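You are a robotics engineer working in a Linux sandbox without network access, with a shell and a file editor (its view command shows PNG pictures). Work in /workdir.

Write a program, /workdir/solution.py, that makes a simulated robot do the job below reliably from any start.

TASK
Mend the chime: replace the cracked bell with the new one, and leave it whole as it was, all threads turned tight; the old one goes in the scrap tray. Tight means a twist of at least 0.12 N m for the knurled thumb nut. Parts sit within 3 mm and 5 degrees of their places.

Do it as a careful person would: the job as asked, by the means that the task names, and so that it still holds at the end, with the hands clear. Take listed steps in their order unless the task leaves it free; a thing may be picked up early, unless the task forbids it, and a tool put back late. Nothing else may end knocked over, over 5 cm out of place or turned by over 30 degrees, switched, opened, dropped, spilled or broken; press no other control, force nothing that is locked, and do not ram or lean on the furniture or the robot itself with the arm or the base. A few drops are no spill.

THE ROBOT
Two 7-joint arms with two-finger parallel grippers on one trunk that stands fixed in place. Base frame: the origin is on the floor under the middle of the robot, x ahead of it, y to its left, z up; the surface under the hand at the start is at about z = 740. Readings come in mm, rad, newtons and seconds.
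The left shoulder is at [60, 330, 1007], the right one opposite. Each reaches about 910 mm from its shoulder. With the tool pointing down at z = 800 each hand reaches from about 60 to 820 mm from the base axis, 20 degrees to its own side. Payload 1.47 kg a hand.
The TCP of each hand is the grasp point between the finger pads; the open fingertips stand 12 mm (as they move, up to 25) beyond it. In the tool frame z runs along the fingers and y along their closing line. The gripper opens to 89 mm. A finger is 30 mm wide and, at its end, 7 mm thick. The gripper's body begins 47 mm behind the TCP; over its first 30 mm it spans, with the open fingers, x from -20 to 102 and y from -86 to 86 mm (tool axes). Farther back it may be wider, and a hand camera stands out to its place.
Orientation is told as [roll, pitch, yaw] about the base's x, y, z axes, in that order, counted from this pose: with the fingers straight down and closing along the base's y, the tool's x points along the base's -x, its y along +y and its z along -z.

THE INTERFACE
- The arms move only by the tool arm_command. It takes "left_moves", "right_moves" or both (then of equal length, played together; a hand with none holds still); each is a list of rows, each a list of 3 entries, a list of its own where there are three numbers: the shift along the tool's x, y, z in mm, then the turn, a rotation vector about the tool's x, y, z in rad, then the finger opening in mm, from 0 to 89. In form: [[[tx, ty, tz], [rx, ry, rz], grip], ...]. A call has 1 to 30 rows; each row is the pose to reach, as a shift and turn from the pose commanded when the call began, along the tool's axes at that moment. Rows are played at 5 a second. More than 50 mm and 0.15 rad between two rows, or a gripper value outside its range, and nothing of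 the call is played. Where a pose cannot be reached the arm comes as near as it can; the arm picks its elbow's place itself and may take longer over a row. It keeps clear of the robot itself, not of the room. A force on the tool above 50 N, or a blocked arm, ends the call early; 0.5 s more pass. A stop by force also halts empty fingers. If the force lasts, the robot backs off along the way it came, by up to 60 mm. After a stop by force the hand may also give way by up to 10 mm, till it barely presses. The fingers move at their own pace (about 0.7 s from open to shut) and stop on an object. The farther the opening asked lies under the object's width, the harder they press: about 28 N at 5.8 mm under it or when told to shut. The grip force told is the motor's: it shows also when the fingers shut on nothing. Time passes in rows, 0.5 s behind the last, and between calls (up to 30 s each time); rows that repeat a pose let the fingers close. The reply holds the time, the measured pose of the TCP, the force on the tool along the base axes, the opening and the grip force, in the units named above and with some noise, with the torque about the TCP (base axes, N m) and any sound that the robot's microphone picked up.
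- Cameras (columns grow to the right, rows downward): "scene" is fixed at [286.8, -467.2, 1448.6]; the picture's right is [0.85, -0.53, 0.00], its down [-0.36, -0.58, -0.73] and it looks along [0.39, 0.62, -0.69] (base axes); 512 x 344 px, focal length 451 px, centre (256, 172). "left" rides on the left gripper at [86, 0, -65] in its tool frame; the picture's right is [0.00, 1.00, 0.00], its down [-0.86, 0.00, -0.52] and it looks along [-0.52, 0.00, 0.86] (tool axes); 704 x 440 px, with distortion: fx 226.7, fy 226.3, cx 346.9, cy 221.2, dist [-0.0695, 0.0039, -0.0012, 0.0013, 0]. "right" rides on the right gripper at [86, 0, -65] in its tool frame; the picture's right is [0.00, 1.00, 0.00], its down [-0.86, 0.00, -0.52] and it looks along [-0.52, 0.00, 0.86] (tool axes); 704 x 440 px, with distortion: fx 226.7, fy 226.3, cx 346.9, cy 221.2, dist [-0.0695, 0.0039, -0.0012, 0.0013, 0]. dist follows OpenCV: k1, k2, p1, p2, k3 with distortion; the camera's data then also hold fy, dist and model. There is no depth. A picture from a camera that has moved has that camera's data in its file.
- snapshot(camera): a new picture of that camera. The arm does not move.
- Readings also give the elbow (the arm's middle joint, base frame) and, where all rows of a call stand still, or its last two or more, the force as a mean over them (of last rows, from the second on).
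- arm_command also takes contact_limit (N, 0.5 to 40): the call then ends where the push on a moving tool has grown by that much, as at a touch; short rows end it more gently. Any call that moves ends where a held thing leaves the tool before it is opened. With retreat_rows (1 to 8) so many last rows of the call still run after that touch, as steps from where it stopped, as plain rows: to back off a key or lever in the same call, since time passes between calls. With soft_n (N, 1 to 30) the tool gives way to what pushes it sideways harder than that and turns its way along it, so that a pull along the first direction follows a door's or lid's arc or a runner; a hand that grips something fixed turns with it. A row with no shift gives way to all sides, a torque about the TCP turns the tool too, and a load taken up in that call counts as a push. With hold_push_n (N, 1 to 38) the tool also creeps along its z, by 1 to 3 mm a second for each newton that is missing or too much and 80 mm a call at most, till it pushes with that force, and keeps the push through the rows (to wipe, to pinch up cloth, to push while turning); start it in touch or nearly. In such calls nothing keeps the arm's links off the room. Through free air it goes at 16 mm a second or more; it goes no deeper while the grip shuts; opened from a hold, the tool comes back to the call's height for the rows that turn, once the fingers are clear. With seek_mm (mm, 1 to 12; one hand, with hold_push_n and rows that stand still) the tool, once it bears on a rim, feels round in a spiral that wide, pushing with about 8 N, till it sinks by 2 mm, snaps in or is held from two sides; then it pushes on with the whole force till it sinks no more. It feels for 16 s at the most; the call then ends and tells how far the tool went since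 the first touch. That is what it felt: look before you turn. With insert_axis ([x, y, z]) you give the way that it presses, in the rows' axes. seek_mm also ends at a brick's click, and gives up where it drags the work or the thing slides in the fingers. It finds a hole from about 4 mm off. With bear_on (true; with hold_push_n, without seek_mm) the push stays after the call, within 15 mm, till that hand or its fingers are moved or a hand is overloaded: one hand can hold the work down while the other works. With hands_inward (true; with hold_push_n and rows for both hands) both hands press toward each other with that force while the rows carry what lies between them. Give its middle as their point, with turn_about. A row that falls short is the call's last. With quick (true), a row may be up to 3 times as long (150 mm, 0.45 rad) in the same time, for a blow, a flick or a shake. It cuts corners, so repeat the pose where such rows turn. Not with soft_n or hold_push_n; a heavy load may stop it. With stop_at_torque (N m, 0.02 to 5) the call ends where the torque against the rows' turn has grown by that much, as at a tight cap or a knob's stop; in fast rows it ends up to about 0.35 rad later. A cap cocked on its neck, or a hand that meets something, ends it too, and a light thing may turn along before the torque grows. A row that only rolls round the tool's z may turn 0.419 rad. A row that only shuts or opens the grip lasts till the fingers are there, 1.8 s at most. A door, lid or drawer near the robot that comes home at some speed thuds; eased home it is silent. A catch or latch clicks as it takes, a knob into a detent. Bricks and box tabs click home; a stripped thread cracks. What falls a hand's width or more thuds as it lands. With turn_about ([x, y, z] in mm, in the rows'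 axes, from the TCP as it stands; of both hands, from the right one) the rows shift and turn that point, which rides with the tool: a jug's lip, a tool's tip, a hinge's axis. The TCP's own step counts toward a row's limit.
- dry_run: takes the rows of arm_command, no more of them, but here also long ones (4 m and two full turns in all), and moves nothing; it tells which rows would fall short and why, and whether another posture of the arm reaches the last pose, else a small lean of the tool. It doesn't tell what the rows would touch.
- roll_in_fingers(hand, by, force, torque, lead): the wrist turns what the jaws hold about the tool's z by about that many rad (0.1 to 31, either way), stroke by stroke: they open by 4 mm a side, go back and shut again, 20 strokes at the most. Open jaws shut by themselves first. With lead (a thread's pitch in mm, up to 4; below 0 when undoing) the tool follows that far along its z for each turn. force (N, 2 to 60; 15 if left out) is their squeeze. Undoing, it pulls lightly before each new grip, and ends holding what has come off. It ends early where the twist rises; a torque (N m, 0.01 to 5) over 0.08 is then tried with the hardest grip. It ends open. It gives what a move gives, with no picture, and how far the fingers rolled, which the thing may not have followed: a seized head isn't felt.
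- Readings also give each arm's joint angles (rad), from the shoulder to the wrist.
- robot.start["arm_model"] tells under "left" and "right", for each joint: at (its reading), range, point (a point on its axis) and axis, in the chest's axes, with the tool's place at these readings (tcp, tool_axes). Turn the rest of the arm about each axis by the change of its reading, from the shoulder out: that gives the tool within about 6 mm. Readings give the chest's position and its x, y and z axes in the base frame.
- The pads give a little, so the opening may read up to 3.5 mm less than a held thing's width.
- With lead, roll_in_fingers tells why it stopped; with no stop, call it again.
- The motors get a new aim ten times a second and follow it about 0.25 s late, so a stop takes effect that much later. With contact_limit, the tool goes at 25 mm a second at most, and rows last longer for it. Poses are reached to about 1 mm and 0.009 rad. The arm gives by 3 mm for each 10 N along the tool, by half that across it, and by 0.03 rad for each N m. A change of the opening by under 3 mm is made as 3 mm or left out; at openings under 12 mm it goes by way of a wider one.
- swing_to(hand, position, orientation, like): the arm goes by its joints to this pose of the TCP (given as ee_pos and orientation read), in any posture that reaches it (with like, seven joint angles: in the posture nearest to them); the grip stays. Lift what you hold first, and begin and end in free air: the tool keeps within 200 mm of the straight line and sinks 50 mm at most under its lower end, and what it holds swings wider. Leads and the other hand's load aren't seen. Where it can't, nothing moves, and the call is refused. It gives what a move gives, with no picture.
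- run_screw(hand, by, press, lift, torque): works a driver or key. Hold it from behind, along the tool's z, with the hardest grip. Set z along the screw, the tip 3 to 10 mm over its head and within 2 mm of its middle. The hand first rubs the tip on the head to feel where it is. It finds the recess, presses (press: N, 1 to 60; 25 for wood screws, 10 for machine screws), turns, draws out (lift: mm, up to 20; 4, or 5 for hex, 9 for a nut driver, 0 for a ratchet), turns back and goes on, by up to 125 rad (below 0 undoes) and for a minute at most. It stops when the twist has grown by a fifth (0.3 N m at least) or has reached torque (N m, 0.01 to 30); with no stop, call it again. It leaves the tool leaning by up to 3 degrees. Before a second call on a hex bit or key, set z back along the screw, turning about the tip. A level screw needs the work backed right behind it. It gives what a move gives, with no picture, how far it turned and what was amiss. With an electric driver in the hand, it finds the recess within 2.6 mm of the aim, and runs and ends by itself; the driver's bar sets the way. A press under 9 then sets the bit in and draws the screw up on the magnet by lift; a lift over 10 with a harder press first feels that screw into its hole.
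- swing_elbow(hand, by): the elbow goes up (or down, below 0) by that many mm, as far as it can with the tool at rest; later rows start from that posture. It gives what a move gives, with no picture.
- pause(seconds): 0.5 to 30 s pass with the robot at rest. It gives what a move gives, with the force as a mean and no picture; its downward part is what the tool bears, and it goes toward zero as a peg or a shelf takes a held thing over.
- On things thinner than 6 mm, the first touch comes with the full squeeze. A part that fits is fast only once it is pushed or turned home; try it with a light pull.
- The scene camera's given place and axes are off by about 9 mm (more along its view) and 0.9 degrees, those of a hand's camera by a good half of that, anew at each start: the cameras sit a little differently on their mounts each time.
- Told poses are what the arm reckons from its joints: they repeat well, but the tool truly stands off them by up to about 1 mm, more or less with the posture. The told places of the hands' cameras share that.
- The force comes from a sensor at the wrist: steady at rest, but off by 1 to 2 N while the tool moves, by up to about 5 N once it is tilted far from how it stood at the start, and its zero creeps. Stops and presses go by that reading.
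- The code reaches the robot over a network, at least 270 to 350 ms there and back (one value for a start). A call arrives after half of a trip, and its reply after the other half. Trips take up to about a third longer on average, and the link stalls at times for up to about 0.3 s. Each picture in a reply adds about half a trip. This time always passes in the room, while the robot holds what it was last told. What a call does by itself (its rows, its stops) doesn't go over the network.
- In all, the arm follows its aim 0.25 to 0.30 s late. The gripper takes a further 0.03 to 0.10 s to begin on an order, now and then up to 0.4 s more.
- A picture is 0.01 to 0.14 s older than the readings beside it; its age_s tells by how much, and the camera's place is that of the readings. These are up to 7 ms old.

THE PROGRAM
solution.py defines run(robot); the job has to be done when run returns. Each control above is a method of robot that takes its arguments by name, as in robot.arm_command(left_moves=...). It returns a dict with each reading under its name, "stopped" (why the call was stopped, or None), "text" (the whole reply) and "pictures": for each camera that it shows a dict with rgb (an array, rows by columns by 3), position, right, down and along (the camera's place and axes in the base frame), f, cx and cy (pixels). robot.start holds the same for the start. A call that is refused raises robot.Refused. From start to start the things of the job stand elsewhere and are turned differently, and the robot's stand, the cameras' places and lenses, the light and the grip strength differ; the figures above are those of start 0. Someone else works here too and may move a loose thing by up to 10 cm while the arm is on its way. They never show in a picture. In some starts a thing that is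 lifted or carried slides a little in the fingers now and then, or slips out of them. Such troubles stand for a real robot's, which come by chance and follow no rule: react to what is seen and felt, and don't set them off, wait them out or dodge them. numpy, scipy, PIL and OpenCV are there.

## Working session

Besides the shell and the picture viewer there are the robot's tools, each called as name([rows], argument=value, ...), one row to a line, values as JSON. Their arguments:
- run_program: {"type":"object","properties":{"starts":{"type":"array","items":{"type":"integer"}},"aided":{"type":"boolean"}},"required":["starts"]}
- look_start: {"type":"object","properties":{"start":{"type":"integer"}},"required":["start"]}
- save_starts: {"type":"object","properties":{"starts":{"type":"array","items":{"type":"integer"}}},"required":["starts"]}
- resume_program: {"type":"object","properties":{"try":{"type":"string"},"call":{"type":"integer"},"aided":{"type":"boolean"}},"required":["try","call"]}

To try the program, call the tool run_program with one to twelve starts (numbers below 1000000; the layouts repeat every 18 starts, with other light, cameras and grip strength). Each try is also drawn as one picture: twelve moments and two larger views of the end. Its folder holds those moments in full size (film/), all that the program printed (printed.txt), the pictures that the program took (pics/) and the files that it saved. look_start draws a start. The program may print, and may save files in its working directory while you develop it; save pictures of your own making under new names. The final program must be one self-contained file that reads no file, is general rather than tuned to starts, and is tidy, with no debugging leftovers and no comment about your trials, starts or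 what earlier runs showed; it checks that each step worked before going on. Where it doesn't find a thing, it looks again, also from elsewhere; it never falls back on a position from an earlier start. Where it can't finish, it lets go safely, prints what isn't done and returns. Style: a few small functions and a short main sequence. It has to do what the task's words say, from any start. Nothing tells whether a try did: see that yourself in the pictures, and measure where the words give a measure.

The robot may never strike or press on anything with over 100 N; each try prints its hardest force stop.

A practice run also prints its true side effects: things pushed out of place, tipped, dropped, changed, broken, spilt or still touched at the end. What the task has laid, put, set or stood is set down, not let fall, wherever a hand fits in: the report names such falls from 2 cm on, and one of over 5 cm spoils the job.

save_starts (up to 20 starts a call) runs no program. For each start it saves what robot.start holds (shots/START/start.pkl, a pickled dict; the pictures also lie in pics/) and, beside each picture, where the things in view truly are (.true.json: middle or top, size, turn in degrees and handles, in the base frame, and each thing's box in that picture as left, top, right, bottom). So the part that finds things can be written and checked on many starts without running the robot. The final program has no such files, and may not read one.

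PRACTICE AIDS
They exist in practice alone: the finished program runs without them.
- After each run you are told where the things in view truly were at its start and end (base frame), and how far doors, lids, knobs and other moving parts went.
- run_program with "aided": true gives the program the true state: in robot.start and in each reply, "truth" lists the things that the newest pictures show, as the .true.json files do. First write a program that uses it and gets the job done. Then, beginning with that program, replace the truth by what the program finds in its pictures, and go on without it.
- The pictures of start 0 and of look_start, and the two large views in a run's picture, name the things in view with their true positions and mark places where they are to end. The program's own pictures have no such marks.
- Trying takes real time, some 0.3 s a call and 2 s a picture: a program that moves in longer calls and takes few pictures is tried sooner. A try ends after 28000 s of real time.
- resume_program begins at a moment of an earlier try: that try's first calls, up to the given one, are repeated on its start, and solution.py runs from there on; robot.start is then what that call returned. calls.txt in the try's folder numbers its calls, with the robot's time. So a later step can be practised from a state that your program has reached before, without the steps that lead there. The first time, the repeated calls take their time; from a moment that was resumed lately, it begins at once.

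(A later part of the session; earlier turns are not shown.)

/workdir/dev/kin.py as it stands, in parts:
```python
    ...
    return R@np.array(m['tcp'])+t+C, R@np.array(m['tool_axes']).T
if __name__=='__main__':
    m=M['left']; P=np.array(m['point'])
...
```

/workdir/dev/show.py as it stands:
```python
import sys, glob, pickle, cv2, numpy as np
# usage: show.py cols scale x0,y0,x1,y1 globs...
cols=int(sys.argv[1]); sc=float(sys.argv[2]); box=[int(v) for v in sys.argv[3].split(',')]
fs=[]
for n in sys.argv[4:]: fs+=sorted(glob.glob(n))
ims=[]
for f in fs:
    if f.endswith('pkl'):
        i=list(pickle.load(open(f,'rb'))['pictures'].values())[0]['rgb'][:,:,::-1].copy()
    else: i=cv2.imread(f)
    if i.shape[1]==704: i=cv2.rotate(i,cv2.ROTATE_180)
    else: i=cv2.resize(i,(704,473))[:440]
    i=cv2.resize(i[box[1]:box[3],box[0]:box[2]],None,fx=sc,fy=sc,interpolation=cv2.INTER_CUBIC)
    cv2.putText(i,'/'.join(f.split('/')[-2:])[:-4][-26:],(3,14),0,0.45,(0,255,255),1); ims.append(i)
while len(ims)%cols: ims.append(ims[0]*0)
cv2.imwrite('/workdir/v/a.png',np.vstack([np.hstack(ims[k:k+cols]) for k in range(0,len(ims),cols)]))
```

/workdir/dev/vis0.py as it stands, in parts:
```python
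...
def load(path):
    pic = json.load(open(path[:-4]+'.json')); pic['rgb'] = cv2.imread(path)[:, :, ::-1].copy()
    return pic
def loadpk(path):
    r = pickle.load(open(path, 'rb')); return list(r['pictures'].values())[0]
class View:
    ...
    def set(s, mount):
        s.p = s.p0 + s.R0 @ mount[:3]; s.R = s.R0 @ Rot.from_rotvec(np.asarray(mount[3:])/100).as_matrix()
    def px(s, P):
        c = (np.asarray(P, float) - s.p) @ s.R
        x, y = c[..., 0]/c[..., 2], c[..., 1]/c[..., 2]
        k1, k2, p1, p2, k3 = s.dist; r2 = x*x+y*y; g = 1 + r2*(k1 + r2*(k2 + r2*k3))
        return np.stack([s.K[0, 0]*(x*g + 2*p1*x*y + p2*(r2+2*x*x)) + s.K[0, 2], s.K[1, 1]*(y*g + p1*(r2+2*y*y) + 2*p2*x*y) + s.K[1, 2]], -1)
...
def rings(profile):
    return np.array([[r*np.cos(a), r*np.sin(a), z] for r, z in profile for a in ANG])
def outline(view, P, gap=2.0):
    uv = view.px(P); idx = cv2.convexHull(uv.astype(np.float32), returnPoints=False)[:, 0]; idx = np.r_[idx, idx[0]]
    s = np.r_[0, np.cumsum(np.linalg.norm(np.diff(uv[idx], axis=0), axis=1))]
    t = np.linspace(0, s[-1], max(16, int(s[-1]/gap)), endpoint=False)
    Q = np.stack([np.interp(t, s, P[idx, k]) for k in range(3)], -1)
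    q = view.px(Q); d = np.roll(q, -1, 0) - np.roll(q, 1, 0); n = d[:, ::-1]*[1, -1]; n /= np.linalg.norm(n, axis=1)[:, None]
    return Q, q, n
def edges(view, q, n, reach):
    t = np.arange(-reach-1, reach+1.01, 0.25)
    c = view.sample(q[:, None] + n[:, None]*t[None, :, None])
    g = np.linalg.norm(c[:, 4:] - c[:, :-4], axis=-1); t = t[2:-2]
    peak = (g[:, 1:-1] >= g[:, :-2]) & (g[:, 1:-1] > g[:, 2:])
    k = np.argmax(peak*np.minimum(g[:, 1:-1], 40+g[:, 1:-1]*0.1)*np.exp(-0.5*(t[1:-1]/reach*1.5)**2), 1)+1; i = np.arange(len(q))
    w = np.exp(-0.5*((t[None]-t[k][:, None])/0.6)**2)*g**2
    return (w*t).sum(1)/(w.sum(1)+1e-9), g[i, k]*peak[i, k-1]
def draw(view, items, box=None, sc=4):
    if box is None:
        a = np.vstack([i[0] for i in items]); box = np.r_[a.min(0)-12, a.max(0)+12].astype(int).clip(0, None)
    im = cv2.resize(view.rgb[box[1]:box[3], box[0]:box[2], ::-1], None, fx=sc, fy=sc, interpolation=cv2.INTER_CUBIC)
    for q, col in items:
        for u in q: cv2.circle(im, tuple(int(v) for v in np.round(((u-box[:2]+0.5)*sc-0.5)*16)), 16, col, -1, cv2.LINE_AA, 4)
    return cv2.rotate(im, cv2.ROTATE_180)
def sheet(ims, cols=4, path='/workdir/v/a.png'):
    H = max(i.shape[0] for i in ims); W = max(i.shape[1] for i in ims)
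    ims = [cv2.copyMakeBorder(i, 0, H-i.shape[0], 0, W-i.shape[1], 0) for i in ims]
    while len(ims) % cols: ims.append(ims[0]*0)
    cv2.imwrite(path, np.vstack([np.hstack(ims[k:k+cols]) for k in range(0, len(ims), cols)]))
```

View /workdir/v/a.png

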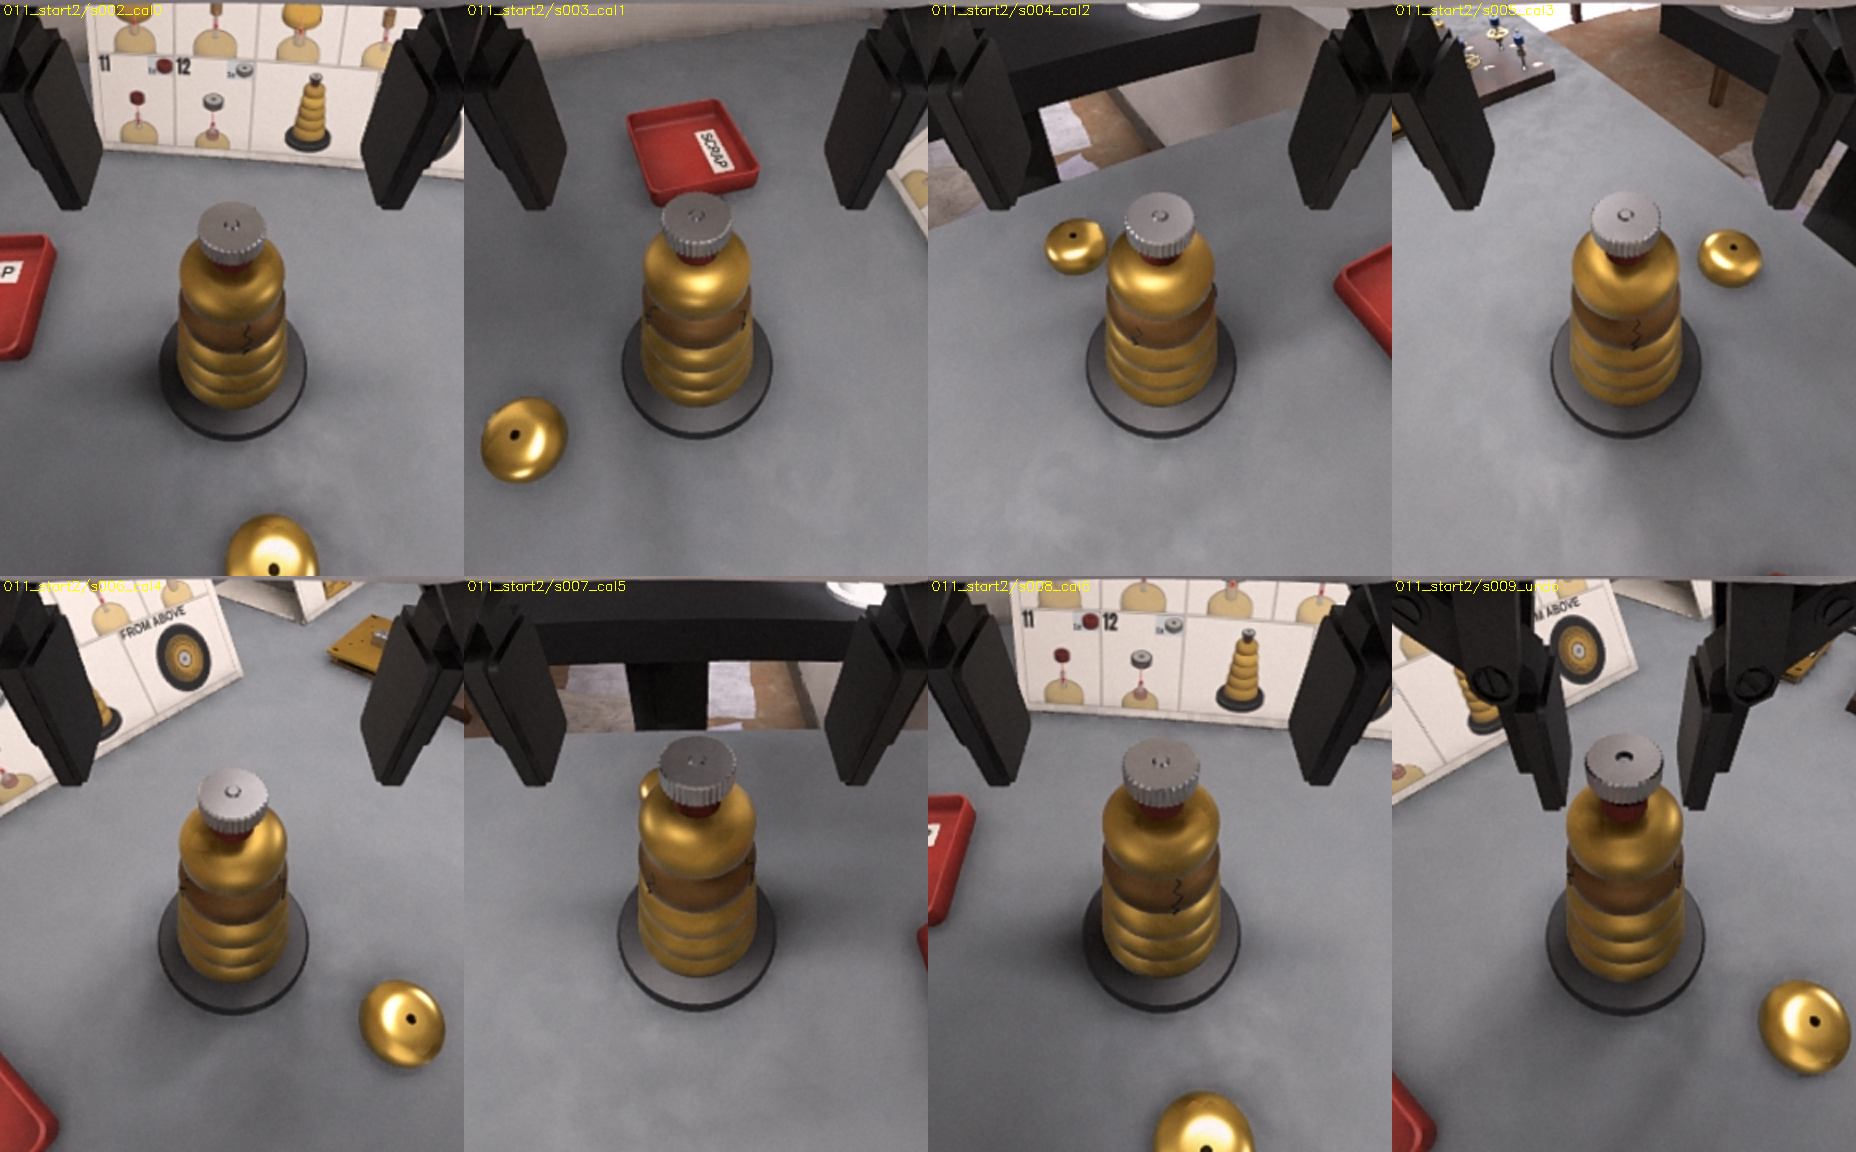

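```bash
cd /workdir; python dev/show.py 8 1.15 250,70,450,330 'runs/011_start2/s04*.pkl' 'runs/011_start2/s05*.pkl' 'runs/011_start2/s06*.pkl' 'runs/011_start2/s07*.pkl'
```

```text
(no output)
```

View /workdir/v/a.png

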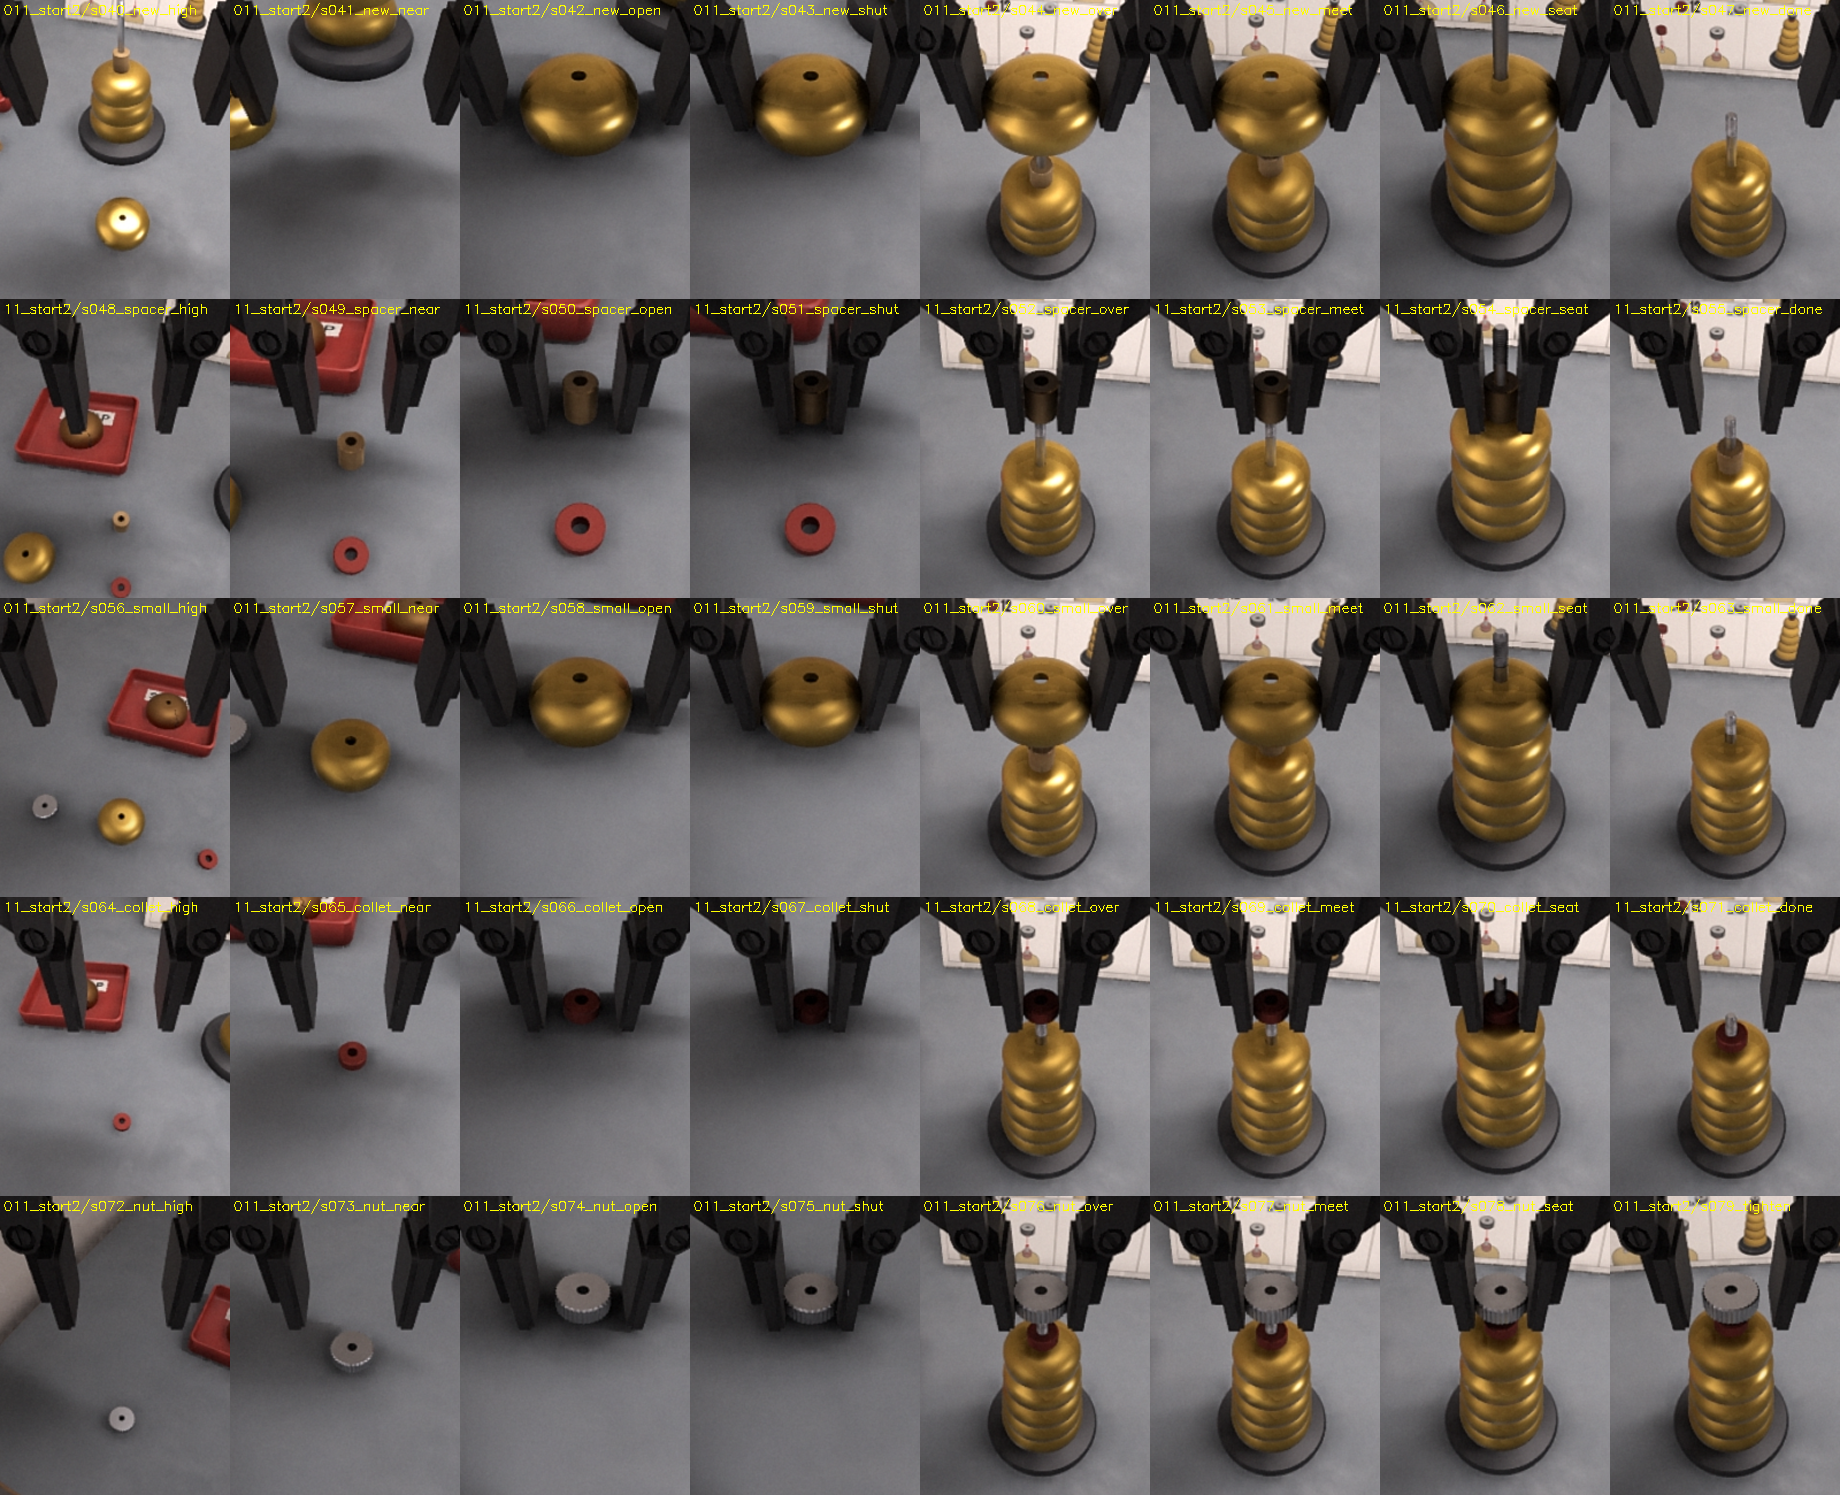

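```bash
cd /workdir; python - <<'EOF'
import pickle,glob,numpy as np
for run in ['011_start1','011_start9']:
  print(run)
  for f in sorted(glob.glob(f'runs/{run}/s*.pkl'))[:42:2]:
    r=pickle.load(open(f,'rb'))['reading']
    print(f.split('/')[-1][:-4].ljust(20), np.round(r['left_ee_pos']), np.round(r['left_elbow']), np.round(r['left_joint angles'],2), r['left_wrist_force'])
EOF
python dev/show.py 2 1.2 0,0,704,440 shots/1/pics/000_left.png shots/1/pics/000_scene.png shots/9/pics/000_left.png shots/9/pics/000_right.png
```

```text
011_start1
s001_survey          [ 600.  120. 1050.] [ 207.  279. 1261.] [ 0.31  0.37  0.08  1.32 -0.03  1.46 -2.66] [-0.5, -0.1, 0.6]
s003_cal1            [670. -10. 930.] [ 297.  196. 1127.] [ 0.52  0.98 -0.03  0.68  0.03  1.48 -1.4 ] [0.0, 0.2, 0.5]
s005_cal3            [670. -10. 930.] [ 290.  182. 1124.] [ 0.64  1.   -0.37  0.67  0.31  1.5   1.31] [-0.1, -0.2, 0.3]
s007_cal5            [670. -10. 915.] [ 292.  185. 1123.] [ 0.61  1.   -0.27  0.7   0.23  1.46  0.37] [0.0, 0.3, 0.5]
s009_undo            [670. -10. 916.] [ 288.  183. 1129.] [ 0.64  0.98 -0.33  0.74  0.28  1.44  2.61] [-0.1, 0.3, 0.5]
s011_undo            [669. -10. 925.] [ 284.  183. 1137.] [ 0.64  0.95 -0.32  0.77  0.25  1.43  2.81] [0.1, 0.2, -0.1]
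s013_nut_carried     [540.  60. 773.] [ 263.  294. 1222.] [ 0.05  0.61  0.5   1.89 -0.42  0.75 -2.41] [0.2, 0.9, 0.3]
s015_collet_on       [669. -10. 930.] [ 310.  214. 1119.] [ 0.34  1.03  0.5   0.64 -0.42  1.53 -2.57] [0.1, 0.6, 0.4]
s017_collet_onshut   [670. -10. 905.] [ 312.  223. 1124.] [ 0.31  1.01  0.5   0.76 -0.42  1.44 -2.55] [0.1, 0.7, 0.6]
s019_collet_carried  [560. 130. 773.] [ 258.  321. 1229.] [-0.08  0.57  0.49  1.95 -0.39  0.72 -2.42] [-0.1, 0.7, 0.1]
s021_small_on        [670. -10. 930.] [ 311.  214. 1117.] [ 0.34  1.04  0.52  0.63 -0.44  1.54 -2.57] [0.5, 0.0, -0.2]
s023_small_onshut    [671. -10. 884.] [ 315.  226. 1120.] [ 0.29  1.02  0.52  0.8  -0.44  1.4  -2.54] [0.0, 0.0, 0.6]
s025_small_carried   [570. 221. 771.] [ 246.  350. 1238.] [-0.24  0.52  0.46  2.02 -0.36  0.68 -2.45] [0.2, 0.4, -0.3]
s027_spacer_on       [669. -10. 930.] [ 311.  215. 1119.] [ 0.34  1.03  0.53  0.64 -0.45  1.53 -2.56] [0.6, 0.3, 0.9]
s029_spacer_onshut   [669. -10. 882.] [ 314.  229. 1124.] [ 0.28  1.01  0.53  0.84 -0.46  1.38 -2.52] [0.6, 0.6, 0.5]
s031_spacer_carried  [620. 307. 893.] [ 216.  356. 1259.] [-0.28  0.39  0.37  1.78 -0.17  1.   -2.59] [0.2, 0.5, 0.4]
s033_old_on          [670. -10. 929.] [ 310.  213. 1119.] [ 0.35  1.02  0.46  0.64 -0.39  1.52 -2.58] [0.3, 0.8, 0.3]
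s035_old_onshut      [670. -10. 858.] [ 315.  227. 1121.] [ 0.3   1.02  0.46  0.88 -0.4   1.32 -2.54] [0.2, 0.9, 1.1]
s037_old_carried     [730. 210. 773.] [ 334.  323. 1122.] [-0.04  1.01  0.38  1.13 -0.36  1.07 -2.53] [0.2, 0.9, -0.6]
s039_bare            [670. -10. 930.] [ 309.  212. 1119.] [ 0.36  1.02  0.45  0.64 -0.38  1.52 -2.57] [0.4, 0.5, 0.3]
s041_new_near        [ 400.  329. 1000.] [ -23.  291. 1290.] [-0.29 -0.48  0.25  2.39  0.12  1.23 -2.8 ] [0.0, 0.9, 0.6]
011_start9
s001_survey          [ 600.  120. 1050.] [ 191.  231. 1255.] [ 0.84  0.43 -0.65  1.32  0.26  1.48 -2.82] [-0.1, 0.2, 0.2]
s003_cal1            [720.  90. 930.] [ 313.  213. 1113.] [ 0.54  1.06 -0.61  0.62  0.52  1.54 -1.54] [-0.2, -0.1, 0.0]
s005_cal3            [720.  90. 930.] [ 310.  202. 1106.] [ 0.62  1.12 -0.95  0.62  0.82  1.59  1.19] [-0.2, -0.1, 0.0]
s007_cal5            [720.  90. 915.] [ 313.  207. 1103.] [ 0.59  1.11 -0.8   0.62  0.7   1.56  0.26] [-0.1, 0.0, 0.2]
s009_undo            [720.  90. 916.] [ 314.  218. 1114.] [ 0.49  1.04 -0.43  0.65  0.36  1.49  2.61] [-0.2, 0.1, 0.0]
s011_undo            [720.  89. 925.] [ 326.  227. 1092.] [ 0.42  1.11 -0.27  0.46  0.23  1.59  2.67] [-0.4, -0.1, -0.1]
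s013_nut_carried     [590. 160. 773.] [ 269.  332. 1219.] [-0.13  0.62  0.48  1.87 -0.4   0.76 -2.42] [-0.1, -0.2, -0.3]
s015_collet_on       [720.  90. 929.] [ 326.  255. 1118.] [ 0.19  1.03  0.48  0.64 -0.41  1.51 -2.57] [-0.2, -0.3, 0.3]
s017_collet_onshut   [720.  90. 905.] [ 329.  254. 1110.] [ 0.19  1.06  0.48  0.66 -0.42  1.48 -2.57] [-0.3, -0.1, 0.2]
s019_collet_carried  [610. 230. 773.] [ 268.  356. 1218.] [-0.24  0.62  0.46  1.85 -0.38  0.77 -2.44] [-0.6, -0.3, 0.1]
s021_small_on        [718.  90. 929.] [ 324.  259. 1124.] [ 0.17  1.01  0.5   0.69 -0.43  1.49 -2.56] [-0.5, -0.4, 0.0]
s023_small_onshut    [720.  90. 884.] [ 329.  263. 1115.] [ 0.15  1.04  0.5   0.76 -0.43  1.41 -2.55] [-0.3, -0.1, 0.1]
s025_small_carried   [619. 320. 771.] [ 261.  384. 1219.] [-0.36  0.61  0.42  1.86 -0.35  0.75 -2.46] [-0.3, 0.0, -0.4]
s027_spacer_on       [719.  90. 930.] [ 325.  258. 1123.] [ 0.18  1.01  0.5   0.68 -0.43  1.49 -2.56] [-0.2, 0.1, 0.1]
s029_spacer_onshut   [720.  89. 881.] [ 329.  263. 1114.] [ 0.16  1.04  0.49  0.77 -0.43  1.4  -2.54] [-1.6, 1.5, 0.4]
s031_spacer_carried  [669. 409. 774.] [ 283.  411. 1186.] [-0.43  0.76  0.37  1.58 -0.34  0.86 -2.49] [-0.5, 0.0, 0.2]
s033_old_on          [719.  90. 930.] [ 325.  256. 1120.] [ 0.18  1.02  0.49  0.66 -0.42  1.5  -2.57] [-0.4, -0.1, 0.2]
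s035_old_onshut      [720.  90. 859.] [ 331.  266. 1112.] [ 0.15  1.05  0.48  0.82 -0.43  1.35 -2.54] [1.6, -1.0, 2.4]
s037_old_carried     [772. 311. 774.] [ 350.  348. 1070.] [-0.13  1.19  0.39  0.78 -0.38  1.22 -2.57] [-0.4, -0.2, -0.7]
s039_bare            [722.  89. 930.] [ 327.  249. 1110.] [ 0.22  1.05  0.44  0.58 -0.37  1.53 -2.59] [-0.4, 0.0, 0.3]
s041_new_near        [ 573. -149.  808.] [ 291.  167. 1100.] [ 0.53  1.09  0.48  0.89 -0.45  1.24 -2.52] [-0.3, -0.3, 0.3]
```

View /workdir/v/a.png

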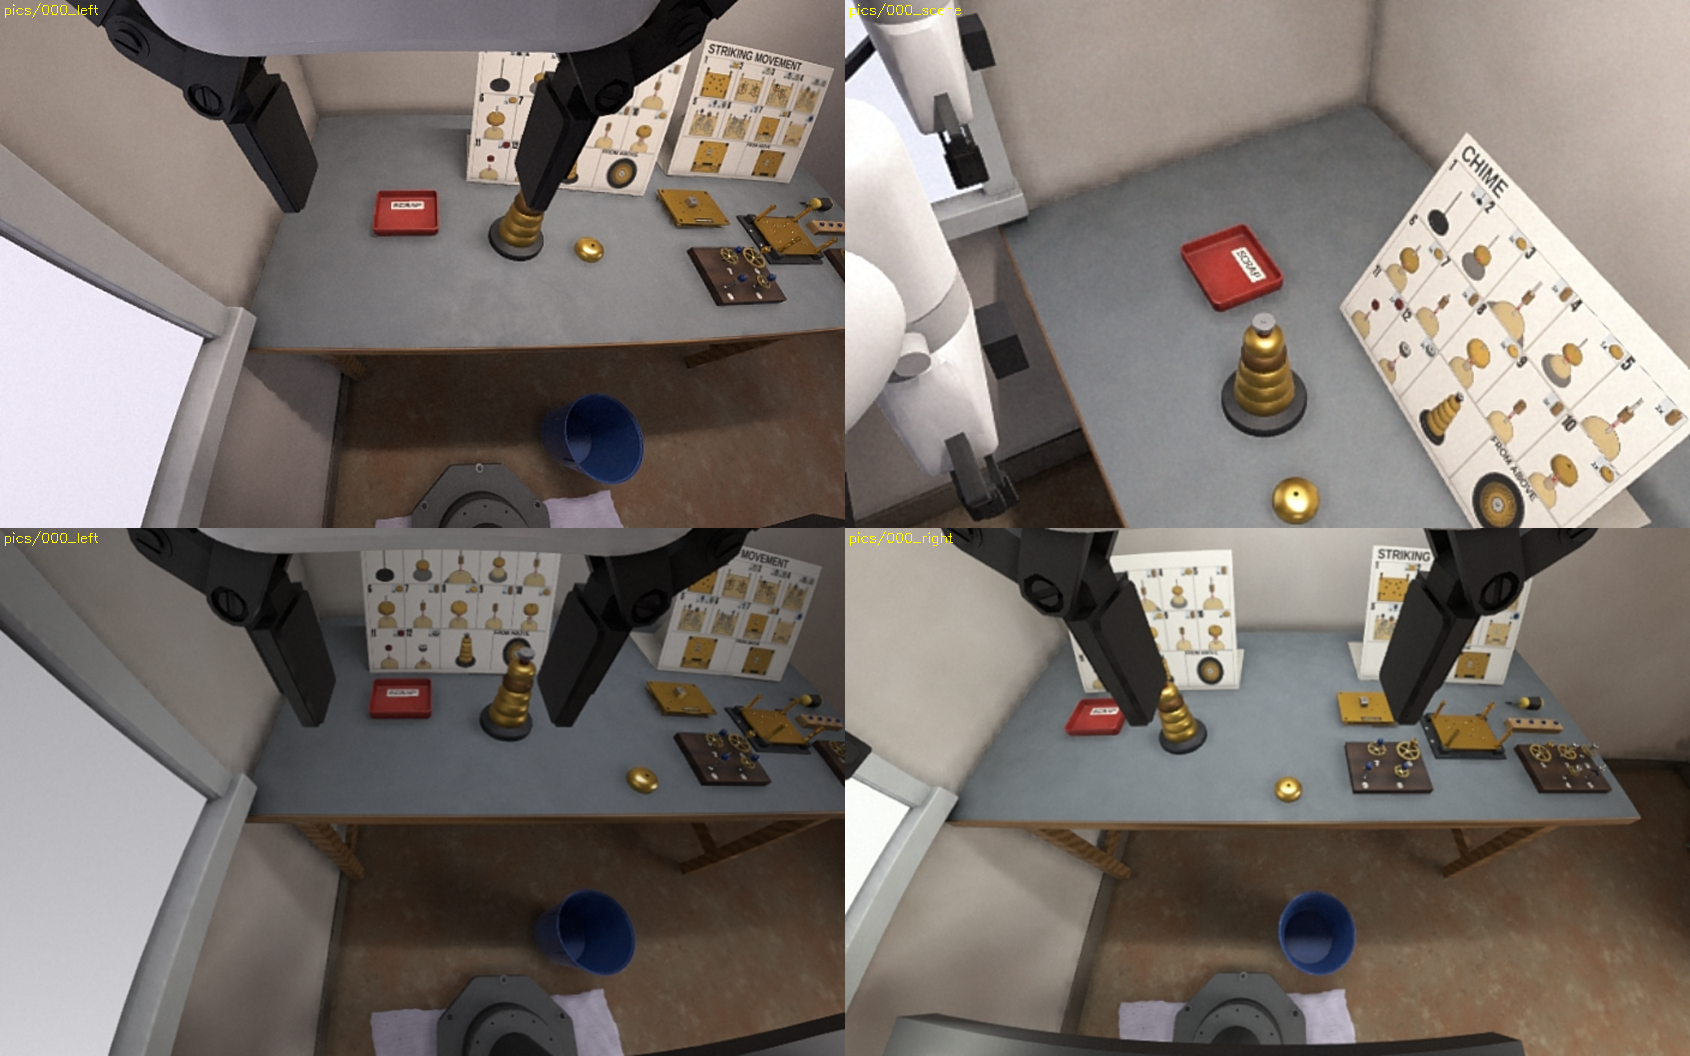

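```bash
cd /workdir; cat > dev/t2.py <<'EOF'
from vis0 import *
import sys
def bell(R,H):
    return [(R*a,H*b) for a,b in [(1,0),(1,.3),(.96,.5),(.86,.7),(.68,.87),(.45,.97),(.25,1)]]
S=[([(55,0),(55,12)],740),(bell(38,28),759),(bell(34.5,25.5),784.5),(bell(31,23),810),(bell(27.5,21),835),(bell(24,19),860),([(9,0),(9,8)],879),([(13,0),(13,13)],887)]
def visible(v, xy):
    out=[]; hulls=[]
    for k,(p,z) in list(enumerate(S))[::-1]:
        Q,q,n=outline(v,rings(p)+[*xy,z],2.5)
        ok=np.ones(len(q),bool)
        for h in hulls: ok&=np.array([cv2.pointPolygonTest(h,(float(a),float(b)),True)<-2.5 for a,b in q])
        hulls.append(q.astype(np.float32)); out.append((Q[ok]-[*xy,0],q[ok],n[ok],np.full(ok.sum(),k)))
    return [np.concatenate(a) for a in zip(*out)]
def calibrate(views, xy, m=np.zeros(6)):
    x=np.r_[xy,m]
    for reach in (10,7,5,3,2,2):
        obs=[]
        for v in views:
            v.set(x[2:]); Q,q,n,k=visible(v,x[:2]); t,g=edges(v,q,n,reach); obs.append((v,Q,q+n*t[:,None],n,np.sqrt(np.minimum(g,25)/25),k))
        def res(x):
            r=[]
            for v,Q,q,n,w,k in obs:
                v.set(x[2:]); r.append(((v.px(Q+[*x[:2],0])-q)*n).sum(1)*w)
            return np.r_[np.concatenate(r), x[2:5]/8, x[5:]/1.5]
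        s=least_squares(res,x,loss='cauchy',f_scale=reach/5); x=s.x
    return x, s.fun[:-6], np.concatenate([o[5] for o in obs])
if __name__=='__main__':
  M={}
  for st,xy in [(1,(670,-10)),(2,(620,40)),(9,(720,90)),(11,(670,90))]:
    views=[View(loadpk(f)) for f in sorted(glob.glob(f'/workdir/runs/011_start{st}/s*cal*.pkl'))]
    x,r,k=calibrate(views,np.array(xy,float)); M[st]=x
    print(st,np.round(x-np.r_[xy,np.zeros(6)],2),[np.round(np.median(r[k==i]),2) for i in range(8) if (k==i).any()],np.round(np.median(abs(r)),2))
    if st==2:
        ims=[draw(v,[(visible(v,x[:2])[1],(0,255,0))],sc=5) for v in views[::2]]
        sheet(ims)
  pickle.dump(M,open('/workdir/dev/mounts.pkl','wb'))
EOF
cd dev; time python t2.py
```

```text
1 [ -0.58   0.4   14.98   2.22   1.7   -1.06 -12.21  20.38] [np.float64(0.07), np.float64(0.04), np.float64(-0.12), np.float64(-0.13), np.float64(0.26), np.float64(-0.21), np.float64(-0.63), np.float64(0.05)] 0.28
2 [-0.6  -0.96 -0.62 -1.77 -9.32 -0.71 -0.16 -0.12] [np.float64(0.13), np.float64(-0.0), np.float64(-0.04), np.float64(-0.1), np.float64(0.08), np.float64(-0.3), np.float64(0.68), np.float64(0.0)] 0.29
9 [ 0.96 -0.66  2.47 -3.24 -3.77 -0.88  1.09 -0.58] [np.float64(0.16), np.float64(0.03), np.float64(-0.11), np.float64(-0.19), np.float64(0.15), np.float64(-0.29), np.float64(0.51), np.float64(0.0)] 0.3
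11 [ 0.61  0.76 -0.58 -4.58  0.02 -0.42  0.45  0.17] [np.float64(0.16), np.float64(-0.02), np.float64(-0.15), np.float64(-0.15), np.float64(0.2), np.float64(-0.34), np.float64(0.35), np.float64(0.0)] 0.3
real	0m3.943s
user	0m6.992s
sys	0m0.176s
```

View /workdir/v/a.png

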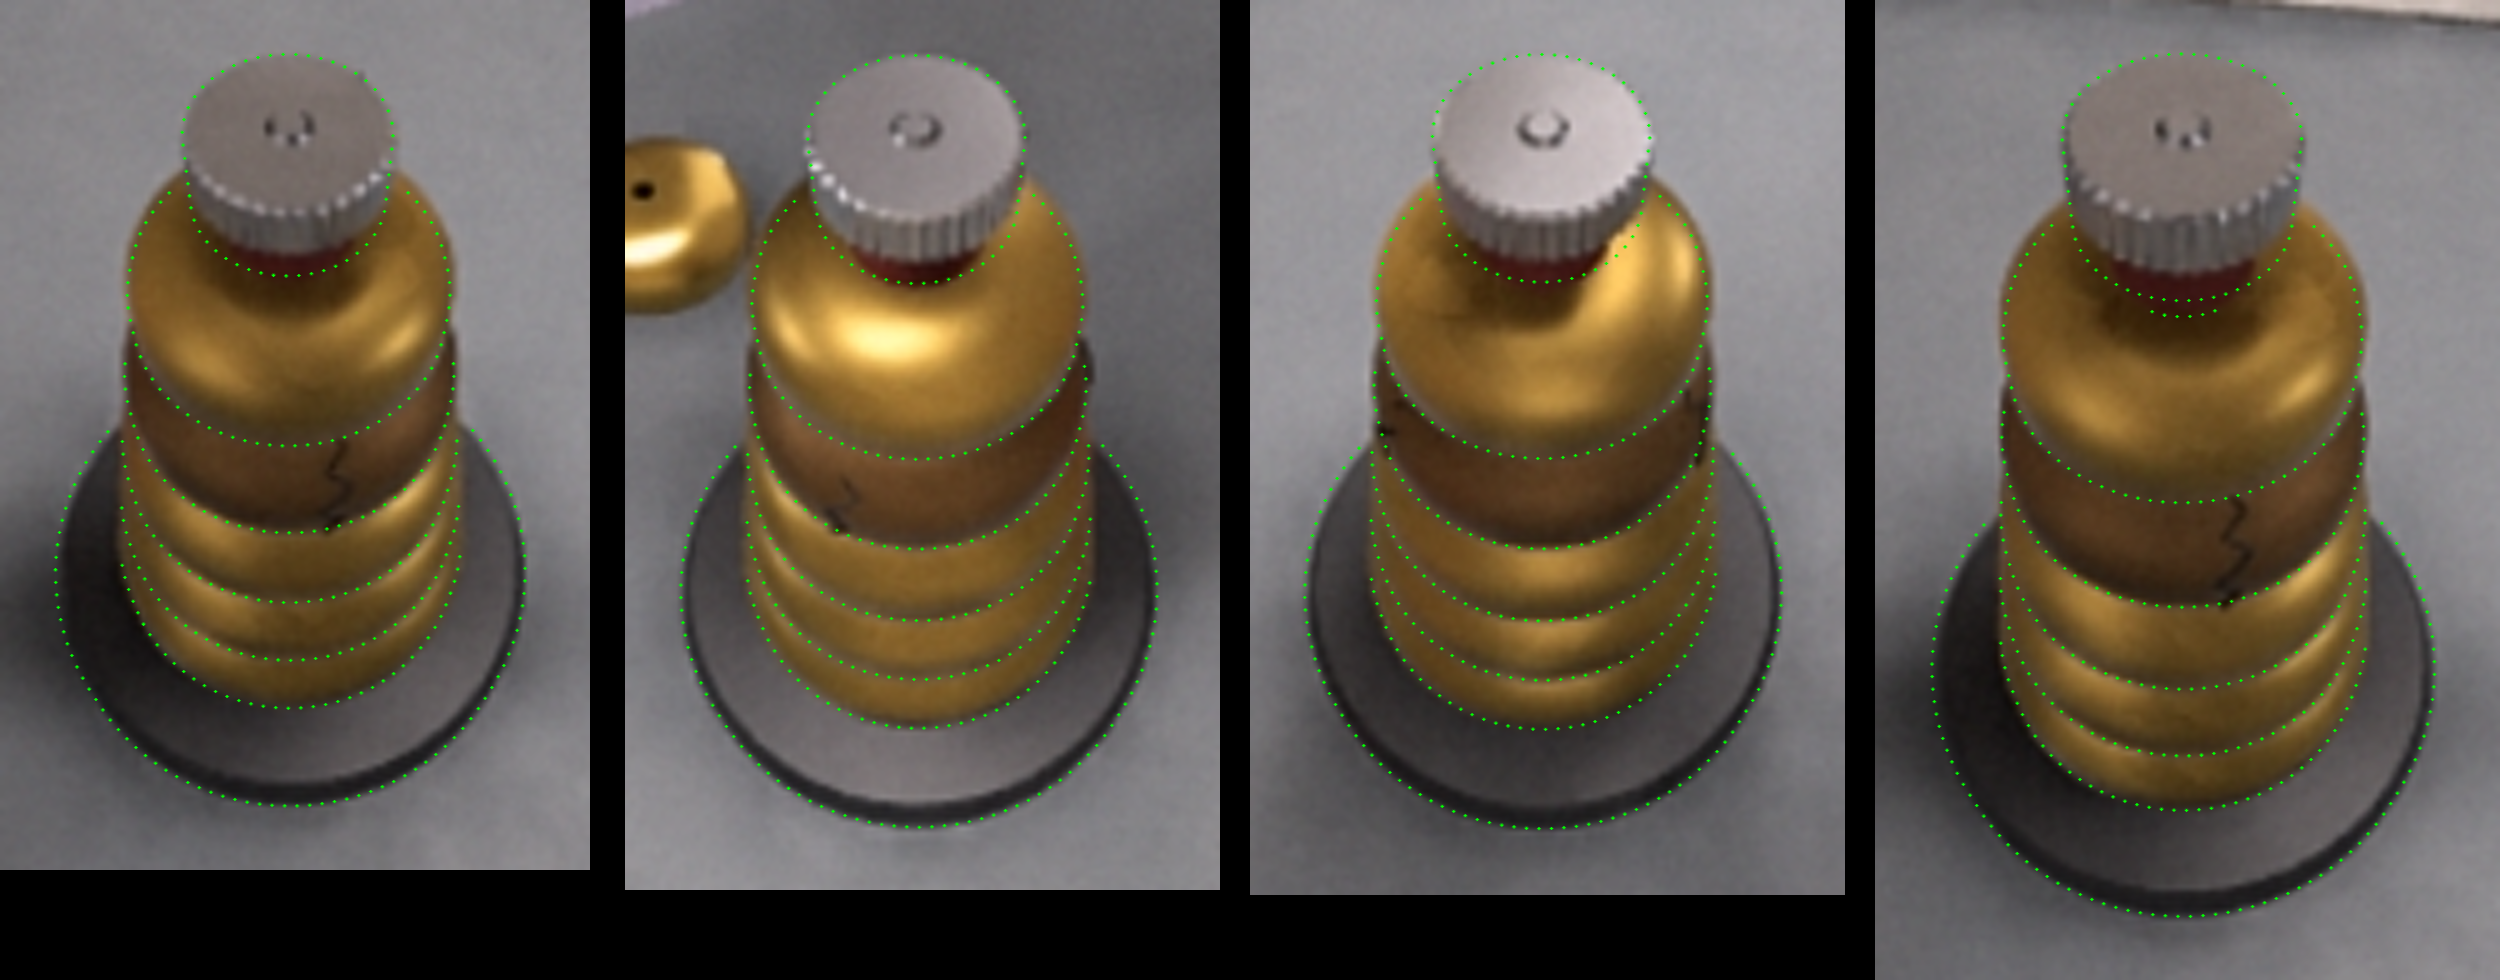

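```bash
cd /workdir; python dev/show.py 4 4 292,105,402,225 runs/011_start2/s07[346]*.pkl runs/011_start11/s*nut_open.pkl runs/011_start2/s06[568]*.pkl runs/011_start11/s*collet_open.pkl runs/011_start2/s049*.pkl runs/011_start2/s05[02]*.pkl runs/011_start11/s*spacer_open.pkl
```

```text
(no output)
```

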